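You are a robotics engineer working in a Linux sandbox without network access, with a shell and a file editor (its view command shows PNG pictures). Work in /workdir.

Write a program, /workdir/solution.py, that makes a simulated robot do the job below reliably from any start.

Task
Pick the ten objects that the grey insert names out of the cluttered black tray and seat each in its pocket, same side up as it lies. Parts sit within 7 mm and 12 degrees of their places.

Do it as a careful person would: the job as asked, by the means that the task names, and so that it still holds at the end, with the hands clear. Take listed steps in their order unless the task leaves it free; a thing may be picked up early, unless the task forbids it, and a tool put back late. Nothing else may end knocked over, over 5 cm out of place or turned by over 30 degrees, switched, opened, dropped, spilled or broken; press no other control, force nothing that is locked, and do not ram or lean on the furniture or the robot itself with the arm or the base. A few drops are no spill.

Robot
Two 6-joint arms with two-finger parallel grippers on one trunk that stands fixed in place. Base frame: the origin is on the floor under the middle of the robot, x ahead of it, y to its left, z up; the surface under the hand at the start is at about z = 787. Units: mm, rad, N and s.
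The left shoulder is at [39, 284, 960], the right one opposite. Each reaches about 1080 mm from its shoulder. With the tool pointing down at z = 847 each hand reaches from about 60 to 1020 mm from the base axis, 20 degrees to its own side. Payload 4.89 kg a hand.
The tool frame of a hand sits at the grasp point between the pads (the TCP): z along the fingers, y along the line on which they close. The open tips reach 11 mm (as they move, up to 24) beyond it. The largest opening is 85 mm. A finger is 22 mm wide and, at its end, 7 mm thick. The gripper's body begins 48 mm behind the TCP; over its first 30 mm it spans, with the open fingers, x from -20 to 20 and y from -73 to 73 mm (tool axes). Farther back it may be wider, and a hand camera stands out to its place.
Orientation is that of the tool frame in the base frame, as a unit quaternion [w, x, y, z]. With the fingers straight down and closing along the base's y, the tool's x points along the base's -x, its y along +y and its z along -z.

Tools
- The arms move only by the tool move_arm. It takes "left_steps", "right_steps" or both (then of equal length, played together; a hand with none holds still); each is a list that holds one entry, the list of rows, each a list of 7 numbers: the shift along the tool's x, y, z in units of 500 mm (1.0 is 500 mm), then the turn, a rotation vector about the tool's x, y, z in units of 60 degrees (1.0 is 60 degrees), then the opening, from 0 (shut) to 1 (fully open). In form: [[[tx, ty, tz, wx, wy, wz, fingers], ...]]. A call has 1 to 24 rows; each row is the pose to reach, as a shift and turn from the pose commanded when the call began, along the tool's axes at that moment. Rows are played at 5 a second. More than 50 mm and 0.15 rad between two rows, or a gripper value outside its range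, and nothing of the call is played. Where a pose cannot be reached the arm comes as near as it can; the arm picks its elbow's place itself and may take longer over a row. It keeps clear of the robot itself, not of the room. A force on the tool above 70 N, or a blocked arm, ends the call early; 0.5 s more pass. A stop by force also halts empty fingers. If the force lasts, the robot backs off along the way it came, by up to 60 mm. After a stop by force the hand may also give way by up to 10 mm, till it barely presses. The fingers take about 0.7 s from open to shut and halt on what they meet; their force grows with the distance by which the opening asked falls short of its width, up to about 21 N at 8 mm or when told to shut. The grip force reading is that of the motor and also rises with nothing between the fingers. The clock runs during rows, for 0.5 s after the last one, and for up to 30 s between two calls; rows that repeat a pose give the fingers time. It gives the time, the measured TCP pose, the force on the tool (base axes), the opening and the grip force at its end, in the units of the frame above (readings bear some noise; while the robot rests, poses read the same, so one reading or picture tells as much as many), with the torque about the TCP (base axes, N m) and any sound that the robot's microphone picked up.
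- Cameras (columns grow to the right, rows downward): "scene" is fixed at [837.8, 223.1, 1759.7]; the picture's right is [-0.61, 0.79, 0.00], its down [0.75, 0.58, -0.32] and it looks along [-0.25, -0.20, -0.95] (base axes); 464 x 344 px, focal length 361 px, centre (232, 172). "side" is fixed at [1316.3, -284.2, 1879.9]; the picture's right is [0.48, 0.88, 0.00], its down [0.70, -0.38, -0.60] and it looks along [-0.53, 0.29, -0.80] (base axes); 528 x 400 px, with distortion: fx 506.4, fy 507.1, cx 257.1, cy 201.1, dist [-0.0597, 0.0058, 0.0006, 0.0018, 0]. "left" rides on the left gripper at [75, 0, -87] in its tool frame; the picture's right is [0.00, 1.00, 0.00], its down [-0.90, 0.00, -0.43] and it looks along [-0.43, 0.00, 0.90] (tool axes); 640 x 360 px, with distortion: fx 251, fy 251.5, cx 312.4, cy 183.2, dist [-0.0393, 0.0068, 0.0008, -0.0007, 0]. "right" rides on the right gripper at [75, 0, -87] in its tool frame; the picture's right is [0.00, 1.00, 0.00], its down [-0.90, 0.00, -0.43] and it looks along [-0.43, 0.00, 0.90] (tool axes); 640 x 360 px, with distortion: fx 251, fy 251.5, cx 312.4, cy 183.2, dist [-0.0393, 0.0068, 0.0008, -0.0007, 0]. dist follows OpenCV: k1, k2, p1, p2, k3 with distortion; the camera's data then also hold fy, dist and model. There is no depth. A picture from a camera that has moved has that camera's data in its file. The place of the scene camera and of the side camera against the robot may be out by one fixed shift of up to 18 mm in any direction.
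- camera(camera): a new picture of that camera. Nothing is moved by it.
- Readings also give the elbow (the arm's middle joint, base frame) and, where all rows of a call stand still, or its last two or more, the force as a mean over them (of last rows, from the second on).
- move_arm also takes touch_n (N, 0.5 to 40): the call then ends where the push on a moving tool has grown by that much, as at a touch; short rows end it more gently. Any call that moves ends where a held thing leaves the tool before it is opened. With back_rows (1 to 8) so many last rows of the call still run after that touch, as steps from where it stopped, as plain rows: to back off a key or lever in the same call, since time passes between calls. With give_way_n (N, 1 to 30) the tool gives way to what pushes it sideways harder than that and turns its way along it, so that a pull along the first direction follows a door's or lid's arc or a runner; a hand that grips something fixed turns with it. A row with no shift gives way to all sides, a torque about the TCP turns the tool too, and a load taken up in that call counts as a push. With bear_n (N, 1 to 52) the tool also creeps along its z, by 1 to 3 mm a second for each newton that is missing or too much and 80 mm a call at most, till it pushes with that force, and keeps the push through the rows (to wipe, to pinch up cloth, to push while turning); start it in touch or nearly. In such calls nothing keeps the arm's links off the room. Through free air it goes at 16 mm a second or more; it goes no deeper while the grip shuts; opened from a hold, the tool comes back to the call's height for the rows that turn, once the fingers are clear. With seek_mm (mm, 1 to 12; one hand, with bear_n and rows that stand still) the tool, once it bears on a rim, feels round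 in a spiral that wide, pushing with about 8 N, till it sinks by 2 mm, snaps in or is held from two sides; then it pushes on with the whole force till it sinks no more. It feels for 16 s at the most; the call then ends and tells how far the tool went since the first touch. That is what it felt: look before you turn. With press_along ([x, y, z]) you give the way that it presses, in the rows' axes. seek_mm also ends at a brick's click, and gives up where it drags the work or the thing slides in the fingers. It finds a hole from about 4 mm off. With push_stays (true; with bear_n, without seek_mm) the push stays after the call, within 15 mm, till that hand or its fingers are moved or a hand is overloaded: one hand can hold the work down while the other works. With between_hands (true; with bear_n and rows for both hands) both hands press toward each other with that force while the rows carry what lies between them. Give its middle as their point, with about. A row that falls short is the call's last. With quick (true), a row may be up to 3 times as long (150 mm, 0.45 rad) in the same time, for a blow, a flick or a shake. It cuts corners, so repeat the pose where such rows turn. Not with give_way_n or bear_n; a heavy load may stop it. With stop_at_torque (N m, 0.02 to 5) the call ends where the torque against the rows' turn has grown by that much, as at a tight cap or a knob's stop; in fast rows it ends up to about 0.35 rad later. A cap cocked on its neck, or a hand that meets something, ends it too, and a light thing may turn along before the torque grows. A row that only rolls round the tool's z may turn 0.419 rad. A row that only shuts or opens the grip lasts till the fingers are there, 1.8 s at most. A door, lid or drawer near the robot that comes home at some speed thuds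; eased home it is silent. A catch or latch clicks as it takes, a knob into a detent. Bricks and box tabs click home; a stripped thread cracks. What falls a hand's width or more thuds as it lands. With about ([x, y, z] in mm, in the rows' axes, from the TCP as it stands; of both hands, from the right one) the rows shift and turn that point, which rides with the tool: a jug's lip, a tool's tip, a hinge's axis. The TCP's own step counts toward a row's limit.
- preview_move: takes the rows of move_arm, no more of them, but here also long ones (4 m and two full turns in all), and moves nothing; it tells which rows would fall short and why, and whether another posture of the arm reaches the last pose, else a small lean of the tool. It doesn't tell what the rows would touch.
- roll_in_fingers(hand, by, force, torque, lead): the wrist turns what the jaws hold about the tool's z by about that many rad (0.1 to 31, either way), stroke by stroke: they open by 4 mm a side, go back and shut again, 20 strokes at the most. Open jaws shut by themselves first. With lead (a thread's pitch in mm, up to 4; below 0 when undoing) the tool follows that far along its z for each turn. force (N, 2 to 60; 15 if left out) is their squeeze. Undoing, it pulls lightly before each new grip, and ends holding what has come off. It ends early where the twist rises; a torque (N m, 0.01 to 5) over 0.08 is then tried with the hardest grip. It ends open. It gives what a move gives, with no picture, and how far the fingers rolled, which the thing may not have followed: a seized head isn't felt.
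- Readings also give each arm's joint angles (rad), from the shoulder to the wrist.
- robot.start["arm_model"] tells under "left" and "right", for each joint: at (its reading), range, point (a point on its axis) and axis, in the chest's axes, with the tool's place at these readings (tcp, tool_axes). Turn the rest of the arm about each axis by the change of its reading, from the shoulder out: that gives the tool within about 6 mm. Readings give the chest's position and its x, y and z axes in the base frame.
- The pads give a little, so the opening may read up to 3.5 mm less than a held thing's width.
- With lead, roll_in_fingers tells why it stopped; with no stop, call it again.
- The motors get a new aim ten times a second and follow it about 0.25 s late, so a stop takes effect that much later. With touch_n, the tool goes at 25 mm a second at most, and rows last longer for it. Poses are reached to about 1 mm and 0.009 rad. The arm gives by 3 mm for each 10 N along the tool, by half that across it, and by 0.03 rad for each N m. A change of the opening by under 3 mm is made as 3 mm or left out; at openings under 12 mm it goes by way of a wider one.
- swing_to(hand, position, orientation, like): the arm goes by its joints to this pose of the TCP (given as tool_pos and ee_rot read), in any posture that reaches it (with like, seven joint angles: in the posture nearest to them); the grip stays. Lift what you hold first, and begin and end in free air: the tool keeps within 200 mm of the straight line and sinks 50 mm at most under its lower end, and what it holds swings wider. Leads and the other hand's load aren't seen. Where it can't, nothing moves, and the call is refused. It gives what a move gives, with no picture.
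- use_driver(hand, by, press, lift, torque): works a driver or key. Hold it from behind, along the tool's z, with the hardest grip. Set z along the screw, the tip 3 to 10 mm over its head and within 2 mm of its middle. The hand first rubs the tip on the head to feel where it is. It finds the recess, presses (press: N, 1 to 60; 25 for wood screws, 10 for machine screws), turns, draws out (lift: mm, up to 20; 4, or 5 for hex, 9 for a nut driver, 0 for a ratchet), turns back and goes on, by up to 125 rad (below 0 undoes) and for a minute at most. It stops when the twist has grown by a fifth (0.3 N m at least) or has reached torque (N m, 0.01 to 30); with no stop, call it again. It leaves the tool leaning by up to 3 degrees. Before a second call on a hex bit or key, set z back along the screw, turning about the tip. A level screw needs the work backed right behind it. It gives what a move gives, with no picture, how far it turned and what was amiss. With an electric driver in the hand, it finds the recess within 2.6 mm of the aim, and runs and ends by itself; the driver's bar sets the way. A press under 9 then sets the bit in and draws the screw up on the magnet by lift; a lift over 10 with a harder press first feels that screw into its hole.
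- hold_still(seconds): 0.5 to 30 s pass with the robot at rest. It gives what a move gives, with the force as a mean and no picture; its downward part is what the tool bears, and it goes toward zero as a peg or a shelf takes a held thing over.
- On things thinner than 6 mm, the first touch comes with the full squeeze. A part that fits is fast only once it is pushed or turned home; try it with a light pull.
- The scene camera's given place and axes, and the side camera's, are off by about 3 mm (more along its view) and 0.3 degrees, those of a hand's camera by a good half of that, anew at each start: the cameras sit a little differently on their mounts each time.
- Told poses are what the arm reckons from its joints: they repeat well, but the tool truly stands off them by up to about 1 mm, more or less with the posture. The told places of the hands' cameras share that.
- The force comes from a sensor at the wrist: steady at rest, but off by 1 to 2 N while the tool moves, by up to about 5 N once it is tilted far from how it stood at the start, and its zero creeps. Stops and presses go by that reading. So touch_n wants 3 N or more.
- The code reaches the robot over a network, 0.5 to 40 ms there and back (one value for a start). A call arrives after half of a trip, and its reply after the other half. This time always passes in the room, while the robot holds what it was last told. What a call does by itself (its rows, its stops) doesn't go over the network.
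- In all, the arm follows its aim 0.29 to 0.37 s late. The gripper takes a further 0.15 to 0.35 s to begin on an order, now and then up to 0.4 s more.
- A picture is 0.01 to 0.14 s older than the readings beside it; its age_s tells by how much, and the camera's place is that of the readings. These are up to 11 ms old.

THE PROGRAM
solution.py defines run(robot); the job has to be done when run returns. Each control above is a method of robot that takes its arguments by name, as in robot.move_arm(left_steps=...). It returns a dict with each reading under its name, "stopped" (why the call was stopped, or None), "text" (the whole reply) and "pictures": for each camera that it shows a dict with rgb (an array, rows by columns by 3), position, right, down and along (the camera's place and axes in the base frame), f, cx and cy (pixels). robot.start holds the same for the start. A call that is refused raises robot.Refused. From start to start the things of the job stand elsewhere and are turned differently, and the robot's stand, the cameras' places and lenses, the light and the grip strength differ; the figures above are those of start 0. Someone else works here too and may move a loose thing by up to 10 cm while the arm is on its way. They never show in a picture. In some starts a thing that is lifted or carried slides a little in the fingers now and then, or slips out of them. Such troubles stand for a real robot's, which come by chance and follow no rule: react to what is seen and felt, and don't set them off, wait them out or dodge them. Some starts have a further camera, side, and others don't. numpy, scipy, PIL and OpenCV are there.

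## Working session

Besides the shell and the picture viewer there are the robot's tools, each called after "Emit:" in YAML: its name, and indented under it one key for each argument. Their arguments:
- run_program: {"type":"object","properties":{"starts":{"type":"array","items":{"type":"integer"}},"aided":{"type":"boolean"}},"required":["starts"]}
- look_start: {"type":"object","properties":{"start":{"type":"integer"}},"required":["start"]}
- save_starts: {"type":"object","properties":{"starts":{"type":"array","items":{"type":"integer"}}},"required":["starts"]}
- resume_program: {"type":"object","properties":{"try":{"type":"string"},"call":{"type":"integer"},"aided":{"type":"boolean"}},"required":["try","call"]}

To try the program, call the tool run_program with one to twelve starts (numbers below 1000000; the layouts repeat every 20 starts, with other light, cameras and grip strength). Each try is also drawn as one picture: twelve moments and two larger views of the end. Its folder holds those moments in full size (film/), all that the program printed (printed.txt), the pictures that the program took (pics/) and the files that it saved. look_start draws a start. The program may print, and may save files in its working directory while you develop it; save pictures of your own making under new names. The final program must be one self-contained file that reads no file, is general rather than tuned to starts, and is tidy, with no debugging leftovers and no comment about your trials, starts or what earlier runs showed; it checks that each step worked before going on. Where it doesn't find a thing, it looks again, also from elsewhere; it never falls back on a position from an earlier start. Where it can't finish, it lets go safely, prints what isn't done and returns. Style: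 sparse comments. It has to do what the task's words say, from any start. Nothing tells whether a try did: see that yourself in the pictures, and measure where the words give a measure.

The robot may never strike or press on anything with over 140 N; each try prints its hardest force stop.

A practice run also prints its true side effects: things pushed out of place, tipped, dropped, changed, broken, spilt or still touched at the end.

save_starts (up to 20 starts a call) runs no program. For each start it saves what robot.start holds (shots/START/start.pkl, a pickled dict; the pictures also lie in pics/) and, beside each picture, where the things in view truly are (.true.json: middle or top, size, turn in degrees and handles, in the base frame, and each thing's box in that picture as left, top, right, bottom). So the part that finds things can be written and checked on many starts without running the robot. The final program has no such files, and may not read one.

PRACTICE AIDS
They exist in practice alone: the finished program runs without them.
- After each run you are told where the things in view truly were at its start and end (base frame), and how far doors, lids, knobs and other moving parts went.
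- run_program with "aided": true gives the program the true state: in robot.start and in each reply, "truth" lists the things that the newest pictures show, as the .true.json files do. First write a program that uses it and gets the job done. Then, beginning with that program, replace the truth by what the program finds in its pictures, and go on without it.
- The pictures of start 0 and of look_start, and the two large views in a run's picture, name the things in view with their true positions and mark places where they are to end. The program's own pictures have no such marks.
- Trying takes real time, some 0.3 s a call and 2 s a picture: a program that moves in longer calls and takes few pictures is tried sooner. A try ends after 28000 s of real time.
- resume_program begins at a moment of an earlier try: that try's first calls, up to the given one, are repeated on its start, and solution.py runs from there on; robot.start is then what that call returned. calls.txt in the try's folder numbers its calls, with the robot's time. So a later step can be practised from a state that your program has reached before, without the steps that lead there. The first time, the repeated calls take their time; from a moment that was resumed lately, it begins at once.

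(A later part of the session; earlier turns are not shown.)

```bash
cd /workdir; cat src/c_vision.py
```

```text
# ---------------------------------------------------------------- seeing

# Hue, its spread, and the least saturation.
HUES = {"purple": (264, 12, 0.3), "green": (135, 22, 0.3), "yellow": (54, 13, 0.22), "blue": (229, 9, 0.35),
        "orange": (10, 6, 0.5), "red": (2, 8, 0.4), "crimson": (356, 6, 0.45), "brown": (13, 9, 0.3),
        "plum": (305, 42, 0.1)}


class View:
    """One picture and the pose of its camera."""

    def __init__(self, picture, camera=None):
        self.rgb = picture["rgb"].astype(np.float32)
        self.size = self.rgb.shape[:2]
        self.camera = self.told_pose(picture) if camera is None else camera
        self.focal = np.array([picture["f"], picture.get("fy", picture["f"])])
        self.centre = np.array([picture["cx"], picture["cy"]])
        self.distortion = picture.get("dist", np.zeros(5))
        self.blocked = np.zeros(self.size, np.uint8)
        self.maps = {}

    @staticmethod
    def told_pose(picture):
        axes = np.array([picture["right"], picture["down"], picture["along"]]).T
        return pose(picture["position"], Rotation.from_matrix(axes).as_matrix())

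    @property
    def eye(self):
        return self.camera[:3, 3]

    def distort(self, x, y):
        k1, k2, p1, p2, k3 = self.distortion
        r2 = np.minimum(x * x + y * y, 4)
        gain = 1 + r2 * (k1 + r2 * (k2 + r2 * k3))
        return np.stack([x * gain + 2 * p1 * x * y + p2 * (r2 + 2 * x * x),
                         y * gain + 2 * p2 * x * y + p1 * (r2 + 2 * y * y)], -1)

    def project(self, points):
        local = (points - self.eye) @ self.camera[:3, :3]
        depth = np.maximum(local[..., 2], 0.1 * np.linalg.norm(local, axis=-1))
        return self.distort(local[..., 0] / depth, local[..., 1] / depth) * self.focal + self.centre

    def cast(self, pixel, z):
        """The point at that height which the pixel shows."""
        told = ray = (pixel - self.centre) / self.focal
        for _ in range(5):
            ray = ray + told - self.distort(*ray)
        ray = self.camera[:3, :3] @ (*ray, 1)
        return self.eye + ray * (z - self.eye[2]) / min(ray[2], -0.1)

    def block(self, solids, margin):
        mask = np.zeros(self.size, np.uint8)
        for points in solids:
            fill_hull(mask, self.project(points))
        self.blocked |= grow(mask, margin)

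    def silhouette(self, shape, frame, colour=None):
        return shape.draw(lambda points: self.project(apply(frame, points)), self.size, colour)

    def covered(self, things):
        key = tuple(frame.tobytes() for _, frame in things)
        if key not in self.maps:
            mask = np.zeros(self.size, np.uint8)
            for shape, frame in things:
                mask |= self.silhouette(shape, frame)
            self.maps[key] = grow(mask, 1)
        return self.maps[key] | self.blocked

    @cached_property
    def smooth(self):
        return cv2.GaussianBlur(self.rgb, (0, 0), 0.7)

    @cached_property
    def tones(self):
        """The picture with its shadows opened up."""
        return 255 * (self.smooth / 255 + 0.02) ** 0.55

    @cached_property
    def hsv(self):
        rgb = self.smooth
        high, low = rgb.max(2), rgb.min(2)
        greys = rgb[(high > 50) & (high < 240) & (high - low < 0.25 * high)]
        cast = np.median(greys / greys.mean(1, keepdims=True), 0) if len(greys) > 2000 else np.ones(3)
        cast = 1 + (cast - 1) * ramp(high, 255, 240)[..., None]
        return cv2.split(cv2.cvtColor((rgb / cast).astype(np.float32), cv2.COLOR_RGB2HSV))

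    def colour(self, name):
        """How much each pixel is of that colour, from 0 to 1."""
        if name not in self.maps:
            hue, saturation, value = self.hsv
            if name in HUES:
                middle, spread, least = HUES[name]
                least = np.maximum(least * (1 - 0.55 * ramp(value, 170, 235)), 0.1)
                share = (ramp(np.abs((hue - middle + 180) % 360 - 180), 1.7 * spread, spread)
                         * ramp(saturation, 0.6 * least, least)
                         * ramp(saturation * value * (1.6 if name == "plum" else 1), 5, 11))
                if name == "brown":
                    share *= 1 - ramp(saturation, 0.72, 0.82) * ramp(value, 90, 130)
            elif name == "black":
                share = ramp(value, 130, 70)
            else:
                dim, bright = {"grey": (50, 100), "white": (25, 70), "bright": (90, 230), "clear": (256, 257)}[name]
                share = ramp(saturation, 0.3, 0.18) * ramp(value, dim, bright)
            self.maps[name] = share.astype(np.float32)
        return self.maps[name]


def grow(mask, pixels):
    return cv2.dilate(mask, cv2.getStructuringElement(cv2.MORPH_ELLIPSE, (2 * pixels + 1,) * 2))


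Matches = namedtuple("Matches", "point normal target weight length")


def match_edges(view, contour, frame, reach, covered, ground):
    """For each edge point in sight, the likeliest picture edge within reach pixels across it."""
    edges, out, rim = contour
    pixels = view.project(apply(frame, edges.point))
    free = sample(covered, pixels, cv2.INTER_NEAREST, outside=1) == 0 if len(pixels) else np.zeros(0, bool)
    free &= apply(frame, edges.point)[:, 2] > ground
    if not free.any():
        return None
    edges, out, rim, pixels = subset(edges, free), out[free], rim[free], pixels[free]
    tangent = view.project(apply(frame, edges.point + edges.along)) - pixels
    normal = unit(tangent[:, ::-1] * (1, -1))
    normal *= np.sign(((view.project(apply(frame, edges.point + out)) - pixels) * normal).sum(1))[:, None]
    steps = np.arange(-reach - 2, reach + 2.1, 0.5)
    lines = pixels[:, None] + steps[None, :, None] * normal[:, None]
    profile = sample(view.tones, lines)
    own = np.zeros(lines.shape[:2], np.float32)
    for colour in set(edges.colour):
        own[edges.colour == colour] = sample(view.colour(colour), lines[edges.colour == colour])

    change = profile[:, 4:-2] - profile[:, 2:-4]
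    strength = np.linalg.norm(change, axis=2)
    before, here, after = strength[:, :-2], strength[:, 1:-1], strength[:, 2:]
    hued = np.isin(edges.colour, list(HUES))
    beyond = np.where(rim[:, None], 1 - 0.75 * own[:, 8:], own[:, 8:])
    score = own[:, :-8] * np.where(hued[:, None], beyond, 1) * ramp(here, 2, 6) * here / (here + 10)
    score *= (here >= before) & (here > after)
    score *= (edges.colour != "black")[:, None] | (change[:, 1:-1].sum(2) > 0)
    hidden = sample(covered, lines, cv2.INTER_NEAREST, outside=1)
    score *= (hidden[:, :-8] == 0) & (hidden[:, 8:] == 0)
    best = (score * np.exp(-(steps[4:-4] / reach) ** 2)).argmax(1)
    before, here, after, score = (column[np.arange(len(best)), best] for column in (before, here, after, score))
    offset = steps[4:-4][best] + np.clip(0.25 * (after - before) / (2 * here - before - after + 1e-6), -0.3, 0.3)
    unlit = np.maximum(edges.face_a @ frame[2, :3], edges.face_b @ frame[2, :3]) < 0.4
    length = np.linalg.norm(tangent, axis=1) * edges.length * np.select([~hued & unlit, hued & ~rim], [0.3, 0.5], 1)
    return Matches(edges.point, normal, pixels + offset[:, None] * normal, ramp(score, 0.05, 0.5), length)


def agreement(view, matches, frame):
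    """How well each model edge is borne out by a picture edge that runs along it."""
    error = ((matches.target - view.project(apply(frame, matches.point))) * matches.normal).sum(1)
    across, along = (
        np.linalg.norm(sample(view.tones, matches.target + way) - sample(view.tones, matches.target - way), axis=1)
        for way in (matches.normal, matches.normal[:, ::-1] * (1, -1)))
    return ramp(matches.weight, 0, 0.5) * ramp(np.abs(error), 2.5, 1.5) * ramp(along / (across + 1), 0.6, 0.3)


# How far a pose may stray from its guess: mm along and degrees about the axes of a pivot.
STANDING, LOOSE = (30, 30, 0.05, 0.03, 0.03, 30), (30, 30, 8, 10, 10, 30)
Fit = namedtuple("Fit", "frame support")


def align(model, views, guess, pivot, slack, reach=8, others=(), ground=0.0):
    """Move a model from the guess until its edges above the ground lie on the pictures' edges."""
    covers = [view.covered(others) for view in views]
    stiffness = 1 / np.r_[slack[:3], np.radians(slack[3:])] ** 2
    state, frame = np.zeros(6), guess
    for width in [w for w in (24, 14, 8, 4, 2) if w <= reach]:
        contours = [model.contour(view, frame) for view in views]
        for _ in range(2):
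            found = [(view, match_edges(view, contour, frame, width, cover, ground))
                     for view, contour, cover in zip(views, contours, covers)]
            found = [(view, matches) for view, matches in found if matches]
            for scale in (0.7 * width, 0.4 * width, 0.25 * width + 0.2):
                hessian, pull = np.diag(stiffness), -stiffness * state
                for view, matches in found:
                    points = apply(frame, matches.point)
                    pixels = view.project(points)
                    error = ((matches.target - pixels) * matches.normal).sum(1)
                    slope = np.stack([((view.project(points + axis) - pixels) * matches.normal).sum(1)
                                      for axis in pivot[:3, :3].T], 1)
                    rows = np.c_[slope, np.cross(apply(inverse(pivot), points) - state[:3], slope)]
                    weight = matches.weight * matches.length / 4 / (1 + (error / scale) ** 2) ** 2
                    hessian = hessian + rows.T @ (rows * weight[:, None])
                    pull = pull + rows.T @ (weight * error)
                state = state + np.linalg.solve(hessian, pull)
                frame = pivot @ pose(state[:3], spin(state[3:])) @ inverse(pivot) @ guess
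    agreeing = sum(agreement(view, matches, frame) @ matches.length for view, matches in found)
    return Fit(frame, agreeing / max(sum(matches.length.sum() for _, matches in found), 1))


def fit_shape(shape, views, guess, slack=STANDING, reach=8, others=(), pivot=None, ground=0.0):
    """Align a shape; its support also counts how much of it is in sight and has the right colours."""
    pivot = pose(apply(guess, shape.middle)) if pivot is None else pivot
    fit = align(shape, views, guess, pivot, slack, reach, others, ground)
    colours = [colour for colour in shape.colours if colour != "clear"]
    coloured, area, in_sight = np.zeros(len(colours)), np.ones(len(colours)), 0.0
    for view in views:
        covered = view.covered(others)
        masks = [view.silhouette(shape, fit.frame, colour) for colour in colours]
        for index, colour in enumerate(colours):
            inside = (masks[index] > 0) & (sum(masks) == 1) & (covered == 0)
            coloured[index] += view.colour(colour)[inside].sum()
            area[index] += inside.sum()
        hidden = sample(covered, view.project(apply(fit.frame, shape.skin)), cv2.INTER_NEAREST, outside=1)
        in_sight = max(in_sight, 1 - hidden.mean())
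    return fit._replace(support=fit.support * ramp((coloured / area).min(), 0.3, 0.75) * ramp(in_sight, 0.15, 0.35))


def template(view, shape, frame):
    """How the shape should show in a colour map, with a rim round it, and where that patch begins."""
    pixels = view.project(apply(frame, shape.corners))
    origin = np.floor(pixels.min(0)).astype(int) - 5
    size = tuple(np.minimum(np.ceil(pixels.max(0)).astype(int) + 6 - origin, 400)[::-1])
    body = np.zeros(size, np.uint8)
    for colour, points in shape.solids:
        points = apply(frame, points)
        if colour == "white":
            points = points[points[:, 2] > points[:, 2].max() - 13]
        if colour != "clear":
            fill_hull(body, view.project(points) - origin)
    rim = grow(body, 4) - grow(body, 1)
    return (body / max(body.sum(), 1) - 0.6 * rim / max(rim.sum(), 1)).astype(np.float32), origin


def propose(view, shape, attitudes, settle, ignored, within):
    """Likely poses of a shape in one picture, best first. settle(point, attitude) stands it on the ground."""
    likeness = np.max([view.colour("bright" if colour == "white" else colour) for colour in shape.colours], 0)
    likeness[ignored > 0] = 0.25
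    mark = view.colour("plum") * (ignored == 0) if "plum" in shape.colours else likeness * (ignored == 0)
    scale = view.focal[0] / (view.eye[2] - INSERT_Z)
    blobs = cv2.GaussianBlur(mark, (0, 0), 0.25 * shape.radius * scale)
    blobs -= 0.8 * cv2.blur(mark, (int(3 * shape.radius * scale),) * 2)
    peaks = np.argwhere((blobs == ndimage.maximum_filter(blobs, int(shape.radius * scale))) & (blobs > 0.08))
    pad, proposals, seeds = 450, [], 0
    likeness = cv2.copyMakeBorder(likeness, pad, pad, pad, pad, cv2.BORDER_CONSTANT, value=0.25)
    for pixel in sorted(peaks[:, ::-1], key=lambda p: -blobs[p[1], p[0]]):
        point = view.cast(pixel, FLOOR_Z + shape.middle[2])
        if seeds == 8 or not within(point) or angle(point - view.eye, -Z) > 60:
            continue
        seeds += 1
        span = int(0.7 * shape.radius * scale) + 2
        for attitude in attitudes:
            height = apply(settle(point, attitude), shape.middle)[2]
            middle = view.cast(pixel, height)
            patch, origin = template(view, shape, pose(middle - attitude @ shape.middle, attitude))
            left, top = np.maximum(origin + pad - span, 0)
            window = likeness[top:top + patch.shape[0] + 2 * span, left:left + patch.shape[1] + 2 * span]
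            _, score, _, at = cv2.minMaxLoc(cv2.matchTemplate(window, patch, cv2.TM_CCORR))
            proposals.append((score, settle(view.cast(pixel + np.subtract(at, span), height), attitude)))
    return sorted(proposals, key=lambda proposal: -proposal[0])


MAP_CELL = 6.0
MAP_X, MAP_Y = np.arange(50, 1450, MAP_CELL), np.arange(-950, 950, MAP_CELL)


def mosaic(views, layers, z):
    """The mean of the views' layers on a level plane; 0 where none sees it."""
    total = count = 0
    for view in views:
        pixels = view.project(plane_grid(MAP_X, MAP_Y, z))
        free = (sample(view.blocked, pixels, cv2.INTER_NEAREST, outside=1) == 0)[..., None]
        total = total + np.stack([sample(layer, pixels) for layer in layers(view)], -1) * free
        count = count + free
    return (total / np.maximum(count, 1)).astype(np.float32)


def search_plane(chart, patches, z, headings):
    """The pose at which a flat pattern of (outline, layer weights) best matches a mosaic."""
    half, results = 62, []
    for heading in headings:
        pattern = np.zeros((2 * half + 1, 2 * half + 1, chart.shape[2]), np.float32)
        for outline, weights in patches:
            cells = outline @ turn(Z, heading)[:2, :2].T / MAP_CELL + half
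            cv2.fillPoly(pattern, [np.round(cells[:, ::-1] * 16).astype(np.int32)], weights, shift=4)
        _, score, _, (column, row) = cv2.minMaxLoc(cv2.matchTemplate(chart, pattern, cv2.TM_CCORR))
        results.append((score, pose((MAP_X[row + half], MAP_Y[column + half], z), turn(Z, heading))))
    return max(results, key=lambda result: result[0])[1]


def find_insert(views):
    def layers(view):
        reds = np.max([view.colour(colour) for colour in ("orange", "crimson", "brown")], 0)
        return view.colour("grey") - 0.5, view.colour("yellow"), reds, view.colour("blue")

    weights = {"yellow": (0, 4, 0, 0), "blue": (0, 0, 0, 4), "white": (1, 0, 0, 0), "green": (0,) * 4,
               "purple": (0,) * 4}
    patches = [(rectangle(430, 330), (-2, 0, 0, 0)), (INSERT_EDGE, (1, -1, -1, -1))]
    patches += [(pocket.outline + pocket.centre, weights.get(pocket.colour, (0, 0, 4, 0)))
                for pocket in POCKETS.values()]
    guess = search_plane(mosaic(views, layers, INSERT_Z), patches, INSERT_Z, range(0, 360, 5))
    return align(INSERT, views, guess, guess, STANDING)


def find_tray(views):
    def layers(view):
        return [np.log(np.clip(view.hsv[2], 12, 70) / 35)]

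    patches = [(rounded(535, 460, 54), (1,)), (TRAY_EDGE, (-1,)), (rectangle(430, 355), (0.1,))]
    guess = search_plane(mosaic(views, layers, RIM_Z), patches, RIM_Z, range(-90, 90, 3))
    return align(TRAY, views, guess, guess, STANDING)
```

```bash
cd /workdir; cat src/d_arm.py src/e_plan.py
```

```text
# ---------------------------------------------------------------- the arms

class Setback(Exception):
    """A step did not work."""


class Link:
    """The line to the robot, with its latest readings."""

    def __init__(self, robot):
        self.robot, self.readings, self.moves = robot, robot.start, 0

    def move(self, **arguments):
        self.moves += 1
        try:
            self.readings = self.robot.move_arm(**arguments)
        except self.robot.Refused as refusal:
            raise Setback(f"a move was refused: {refusal}") from refusal
        return self.readings["stopped"]

    def picture(self, camera):
        return self.robot.camera(camera=camera)["pictures"][camera]


class Arm:
    TRAVEL_Z, HIGH_Z = 935.0, 1080.0

    def __init__(self, link, side):
        self.link, self.side = link, side
        self.sign = 1 if side == "left" else -1
        self.shoulder = np.array([60, 420 * self.sign, 960.0])
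        self.rest = pose((400, 540 * self.sign, 1120), DOWN)
        self.mount = CAMERA_MOUNT
        self.opening = WIDEST

    @property
    def tool(self):
        w, x, y, z = self.link.readings[self.side + "_ee_rot"]
        return pose(self.link.readings[self.side + "_tool_pos"], Rotation.from_quat([x, y, z, w]).as_matrix())

    @property
    def width(self):
        return float(self.link.readings[self.side + "_gripper_width"])

    @property
    def parked(self):
        return np.linalg.norm(self.tool[:3, 3] - self.rest[:3, 3]) < 30

    def wrist(self, tools):
        """The wrist's place from the shoulder, and the bearing of the arm's plane."""
        wrist = tools[..., :3, 3] - 242 * tools[..., :3, 2] - self.shoulder
        aside = np.arcsin(134 / np.maximum(np.hypot(wrist[..., 0], wrist[..., 1]), 134))
        return wrist, np.arctan2(wrist[..., 1], wrist[..., 0]) + self.sign * aside

    def strain(self, tools):
        """How awkward each tool pose is for this arm; infinite where it is out of reach."""
        wrist, bearing = self.wrist(tools)
        outward = np.stack([np.cos(bearing), np.sin(bearing), 0 * bearing], -1)
        link = unit(np.cross(tools[..., :3, 2], np.cross(Z, outward)))
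        forearm_end = wrist - 100 * link
        radial, height = (forearm_end * outward).sum(-1), forearm_end[..., 2]
        stretch = np.hypot(radial, height)
        roll = np.arccos(np.clip(-(link * tools[..., :3, 0]).sum(-1), -1, 1))
        from_trunk = np.hypot(wrist[..., 0] + 20, np.maximum(np.abs(wrist[..., 1] + self.shoulder[1]) - 284, 0))
        possible = (stretch < 803) & (radial > 200) & (height > -40) & (roll < 2.7) & (from_trunk > 240)
        return np.where(possible, 0.8 * ramp(stretch, 770, 803) + 0.12 * roll ** 2, np.inf)

    def lean_and_heading(self, tool):
        lean = swing(-Z, tool[:3, 2])
        level = lean.T @ tool[:3, :3] @ DOWN
        bearing = self.wrist(tool)[1]
        return rotvec(lean), bearing + (np.arctan2(level[1, 0], level[0, 0]) - bearing + np.pi) % (2 * np.pi) - np.pi

    def between(self, start, end, step):
        """Poses from start to end that never wind the wrist past its stop."""
        (lean, heading), (end_lean, end_heading) = self.lean_and_heading(start), self.lean_and_heading(end)
        shift, tilt, twist = end[:3, 3] - start[:3, 3], end_lean - lean, end_heading - heading
        count = int(max(np.linalg.norm(shift) / step, (np.linalg.norm(tilt) + abs(twist)) / 0.12)) + 1
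        return [pose(start[:3, 3] + share * shift,
                     spin(lean + share * tilt) @ spin((heading + share * twist) * Z) @ DOWN)
                for share in np.arange(1, count + 1) / count]

    def play(self, poses, **options):
        origin = inverse(self.tool)
        rows = [np.r_[step[:3, 3] / 500, rotvec(step) / np.radians(60), self.opening / WIDEST].tolist()
                for step in (origin @ target for target in poses)]
        return self.link.move(**{self.side + "_steps": [rows]}, **options)

    def move(self, *waypoints, step=45, pause=0, **options):
        """Go through the waypoints. Returns False if a touch ended the move."""
        poses = [self.tool]
        for waypoint in waypoints:
            poses += self.between(poses[-1], waypoint, step)
        poses = poses[1:] + poses[-1:] * pause
        for first in range(0, len(poses), 24):
            stopped = self.play(poses[first:first + 24], **options)
            if stopped and "touch_n" in options:
                return False
            if stopped:
                raise Setback(stopped)
        if np.linalg.norm(self.tool[:3, 3] - poses[-1][:3, 3]) > 8 and "bear_n" not in options:
            raise Setback(f"the {self.side} hand did not get there")
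        return True

    def feel(self, *waypoints, force=4.0):
        return self.move(*waypoints, step=5, touch_n=force)

    def set_opening(self, opening):
        self.opening = float(np.clip(opening, 0, WIDEST))
        self.play([self.tool] * 3)

    def raised(self, tool, z):
        return shifted(tool, max(z - tool[2, 3], 0) * Z)

    def travel(self, target, opening=None):
        """Go over everything on the table to a pose in free air, and come to rest."""
        if self.tool[2, 3] < self.TRAVEL_Z - 15:
            self.move(self.raised(self.tool, self.TRAVEL_Z), step=25)
        self.opening = self.opening if opening is None else opening
        above = self.raised(target, self.HIGH_Z)
        if self.parked and target[2, 3] < self.HIGH_Z:
            self.move(shifted(above, 70 * unit(self.shoulder - above[:3, 3])), target, pause=2)
        else:
            self.move(target, pause=2)

    def park(self):
        if not self.parked:
            clear = self.raised(self.tool, self.TRAVEL_Z)
            inward = unit((self.shoulder - clear[:3, 3]) * (1, 1, 0))
            self.move(clear, self.raised(shifted(clear, 40 * inward), self.HIGH_Z), self.rest)

    def picture(self):
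        picture = self.link.picture(self.side)
        tool = pose(self.tool[:3, 3], View.told_pose(picture)[:3, :3] @ CAMERA_MOUNT[:3, :3].T)
        view = View(picture, tool @ self.mount)
        view.block([apply(tool, solid) for solid in finger_solids(round(min(self.width, WIDEST)))], 4)
        return view

    def tool_in(self, view):
        return view.camera @ inverse(self.mount)

    def calibrate(self):
        """Find how the camera sits on the hand from the outline of the open fingers."""
        view = self.picture()
        view.blocked[:] = 0
        fit = align(FINGERS, [view], self.tool_in(view) @ FINGER_PLANE, view.camera, (3, 3, 3, 0.15, 0.15, 0.15), 14)
        if fit.support > 0.55:
            self.mount = FINGER_PLANE @ inverse(fit.frame) @ view.camera
        return fit.support > 0.55

    def viewpoint(self, target, distance, slant=0.0):
        """The cost and tool pose of a look at a point, slanted sideways by so many degrees."""
        ray = turn(Y, -13) @ Z
        across = np.cross(target - self.shoulder, Z)
        options = []
        for tilt in (-8, 0, 10, 20, 30, 40):
            rotation = turn(across, tilt) @ turn(X, slant) @ DOWN
            tool = pose(target - rotation @ (distance * ray + CAMERA_MOUNT[:3, 3]), rotation)
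            tool = self.raised(tool, self.TRAVEL_Z + abs(slant))
            options.append((float(self.strain(tool)) + 0.04 * tilt, tool))
        return min(options, key=lambda option: option[0])


# ---------------------------------------------------------------- the scene, and how to move a part in it

class Scene:
    def __init__(self):
        self.insert = self.tray = None
        self.parts = {}

    def others(self, name):
        return [(SHAPES[other], frame) for other, frame in self.parts.items() if other != name]

    def place(self, name):
        return self.insert @ pose((*POCKETS[name].centre, POCKET_Z - INSERT_Z))

    def places(self, name):
        return [self.place(name) @ pose(rotation=turn(Z, heading))
                for heading in range(0, 360, SYMMETRY.get(name, 360))]

    def beyond_insert(self, points):
        return (np.abs(apply(inverse(self.insert), points)[..., :2]) - INSERT_EDGE[2]).max(-1)

    def beyond_tray_floor(self, points):
        return (np.abs(apply(inverse(self.tray), points)[..., :2]) - TRAY_FLOOR).max(-1)

    def ground(self, points):
        """The height of the furniture under each point, with the pockets taken as filled."""
        insert, tray = self.beyond_insert(points), self.beyond_tray_floor(points)
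        in_tray = np.clip(FLOOR_Z + tray / TRAY_SLOPE, FLOOR_Z, RIM_Z)
        return np.select([tray < 44, insert < 0, (insert < 60) | (tray < 75)], [in_tray, INSERT_Z, BOARD_Z], TABLE_Z)

    def above_ground(self, points):
        gaps = points[:, 2] - self.ground(points)
        tray = self.beyond_tray_floor(points)
        return np.where((tray > 0) & (tray < 32), 0.48 * gaps + 1.5, gaps).min()

    def from_parts(self, points, without):
        gaps = [gap_to(shape, frame, points) for shape, frame in self.others(without)]
        return min(gaps, default=Shape.MARGIN)

    def above_clutter(self, points):
        """Unknown things may stand in the tray and round the insert."""
        insert, tray = self.beyond_insert(points), self.beyond_tray_floor(points)
        risky = (tray < 0) | ((insert > 0) & (insert < 150) & (tray > 200))
        return (points[risky, 2] - CLUTTER_Z).min(initial=50)

    def stand(self, shape, point, attitude):
        origin = point - attitude @ shape.middle
        floor = FLOOR_Z if self.beyond_tray_floor(point) < 35 else self.ground(point)
        return pose((*origin[:2], floor - (shape.corners @ attitude[2]).min()), attitude)


def gap_to(shape, frame, points):
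    points = apply(inverse(frame), points)
    near = points[np.linalg.norm(points - shape.middle, axis=1) < shape.radius + Shape.MARGIN]
    return shape.distance(near).min(initial=Shape.MARGIN)


def lowest(name, frame):
    return apply(frame, SHAPES[name].corners)[:, 2].min()


def middle(name, frame):
    return apply(frame, SHAPES[name].middle)


def carry_lift(name, frame):
    return max(CLUTTER_Z + 12 - lowest(name, frame), 60) * Z


def misfit(name, frame, goal):
    """How far a part is from a pose, in mm and in degrees."""
    if name in ROUND:
        degrees = angle(frame[:3, 2], goal[:3, 2])
    else:
        degrees = min(np.degrees(np.linalg.norm(rotvec(turn(Z, heading) @ goal[:3, :3].T @ frame[:3, :3])))
                      for heading in range(0, 360, SYMMETRY.get(name, 360)))
    return np.linalg.norm(middle(name, frame) - middle(name, goal)), degrees


def tightness(gap, roomy=7.0, limit=-0.5):
    return np.inf if gap < limit else 2.5 * ramp(gap, roomy, limit) ** 2


def holds(name, frame):
    """Each way to take the part as it lies: the grip, and the tool's pose in the part's frame."""
    found, up = {}, frame[2, :3]
    for grip in GRIPS[name]:
        for heading in range(0, 360, SYMMETRY.get(name, 360)):
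            centre = turn(Z, heading) @ grip.centre
            for closing in turn(Z, heading) @ grip.axis * [[1], [-1]]:
                if abs(closing @ up) > 0.75:
                    continue
                down = unit(closing * (closing @ up) - up)
                for lean in np.radians([0, 8, -8, 16, -16, 24, -24, 32, -32, 42, -42, 52, -52]):
                    along = np.cos(lean) * down + np.sin(lean) * np.cross(closing, down)
                    hold = pose(centre + along * (grip.depth - tip_length(grip.width)),
                                np.array([np.cross(closing, along), closing, along]).T)
                    found[(hold.round(3) + 0.0).tobytes()] = grip, hold
    return list(found.values())


Plan = namedtuple("Plan", "cost arm grip hold opening sidestep goal")


class Planner:
    """Chooses the arm, the hold and the way out for one part."""

    def __init__(self, scene, name, failed=()):
        self.scene, self.name, self.shape, self.failed = scene, name, SHAPES[name], failed

    def crowding(self, tool, opening):
        """The cost of coming straight down to this pose past the other parts and the clutter."""
        fingers, wrist = apply(tool, finger_points(opening)), apply(tool, WRIST_POINTS)
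        swept = np.vstack([fingers, fingers + 12 * Z, fingers + 28 * Z, wrist])
        return (tightness(self.scene.from_parts(swept, self.name)) + tightness(self.scene.above_ground(wrist), 20, 4)
                + tightness(self.scene.above_clutter(wrist), 0, -22))

    def sidestep(self, frame):
        """The least level shift that frees the part from under others, or None."""
        skin = apply(frame, self.shape.skin)
        lying = self.scene.from_parts(skin, self.name)
        for distance in (0, 10, 18, 26):
            options = []
            for shift in np.insert(polygon(distance, 16 if distance else 1), 2, 0, axis=1):
                rising = np.vstack([skin + shift + height * Z for height in (5, 12, 20, 32, 48)])
                sliding = np.vstack([skin + shift / 2, skin + shift]) + 2 * Z
                if distance == 0 or (self.scene.from_parts(sliding, self.name) > min(lying, 2) - 1
                                     and self.scene.above_ground(sliding) > -1):
                    options.append((self.scene.from_parts(rising, self.name), shift))
            gap, shift = max(options, key=lambda option: option[0], default=(-np.inf, None))
            if gap > (3 if distance else min(lying - 1.5, 1.5)):
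                return shift
        return None

    def entry(self, frame, grip, hold):
        """The cost of reaching round the part, and the best opening for it."""
        tool, options = frame @ hold, []
        for margin, cost in ((15, 0), (11, 0.25), (8, 0.6)):
            opening = round(grip.width + margin)
            fingers = apply(tool, finger_points(opening))
            cost += tightness(self.scene.above_ground(fingers), 5, -1)
            cost += tightness(gap_to(self.shape, frame, np.vstack([fingers, apply(tool, WRIST_POINTS)])), 2, -2)
            options.append((cost + self.crowding(tool, opening) if cost < np.inf else cost, opening))
            if options[-1][0] < 0.25:
                break
        return min(options)

    def release(self, goal, hold, width):
        """How far above the goal the fingers have to let go, and the cost of that."""
        tool, opening = goal @ hold, round(min(width + 10, WIDEST))
        short = max(1.5 - self.scene.above_ground(apply(tool, finger_points(round(width)))), 0)
        return short, 0.4 * tightness(11 - short, 8, 0) + self.crowding(shifted(tool, short * Z), opening)

    def plan(self, frame, goals, arms, limit):
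        """The cheapest way to one of the (cost, pose) goals, if any costs less than the limit."""
        sidestep, options = self.sidestep(frame), holds(self.name, frame)
        if sidestep is None or not options or not goals:
            return None
        in_part = np.array([hold for _, hold in options])

        def effort(arm, at):
            tools = at @ in_part
            tilt = np.degrees(np.arccos(np.clip(-tools[:, 2, 2], -1, 1)))
            return (np.maximum(arm.strain(tools), arm.strain(pose(carry_lift(self.name, at)) @ tools))
                    + np.where(tilt < 58, 0.01 * tilt + (tilt / 42) ** 2, np.inf))

        own = np.array([grip.cost + sum(2.5 for bad in self.failed if np.abs(bad - hold)[:3, :3].max() < 0.3
                                        and np.abs(bad - hold).max() < 5) for grip, hold in options])
        costs = np.array([[own + effort(arm, frame) + effort(arm, goal) + cost for cost, goal in goals]
                          for arm in arms])
        best, entries, releases = None, {}, 0
        for index in zip(*np.unravel_index(np.argsort(costs, axis=None), costs.shape)):
            if costs[index] >= limit or releases > 300:
                break
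            arm, goal, (grip, hold) = arms[index[0]], goals[index[1]][1], options[index[2]]
            if index[2] not in entries:
                entries[index[2]] = self.entry(frame, grip, hold)
            cost, opening = entries[index[2]]
            cost += costs[index]
            if cost < limit:
                releases += 1
                cost += self.release(goal, hold, grip.width)[1]
            if cost < limit:
                best, limit = Plan(cost, arm, grip, hold, opening, sidestep, goal), cost - 0.15
        return best


class PackPlanner(Planner):
    """The pack's card is too wide for the jaws. They come at a slant round its hanger edge, and as they shut and
    rise the card swings into line with them. It is set down far end first."""
    GRIP, OPENING = GRIPS[PACK][0], 36
    IN_LINE = np.array([Y, Z, X]).T
    ROUND_EDGE = pose(GRIP.centre, turn(Y, 45) @ IN_LINE) @ pose((0, OPENING / 2 - 3, GRIP.depth - tip_length(OPENING)))
    SWUNG = pose(GRIP.centre, IN_LINE) @ pose((GRIP.depth - tip_length(0)) * Z) @ inverse(ROUND_EDGE)
    DIPPED = pose((31.5, -1, 0), turn(Y, 36)) @ pose(-34.5 * X)
    BACK = pose(-45 * Z)

    def sidestep(self, frame):
        return -35 * frame[:3, 0] * (self.scene.beyond_tray_floor(frame[:3, 3]) < 0)

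    def plan(self, frame, goals, arms, limit):
        best = None
        for roll in (0, 180):
            hold = self.ROUND_EDGE @ pose(rotation=turn(Z, roll))
            tool = frame @ hold
            entry = tightness(self.scene.above_ground(apply(tool, finger_points(self.OPENING))), 5, -1)
            entry += max(self.crowding(shifted(tool, by), self.OPENING) for by in (0, self.sidestep(frame) + 10 * Z))
            for arm, (cost, goal) in product(arms, goals):
                tools = np.array([tool, goal @ hold, goal @ self.DIPPED @ self.SWUNG @ hold])
                cost += entry + np.maximum(arm.strain(tools), arm.strain(pose(110 * Z) @ tools)).mean()
                cost += self.crowding(goal @ hold, self.OPENING) if cost < limit else 0
                if cost < limit:
                    best, limit = Plan(cost, arm, self.GRIP, hold, self.OPENING, self.sidestep(frame), goal), cost
        return best
```

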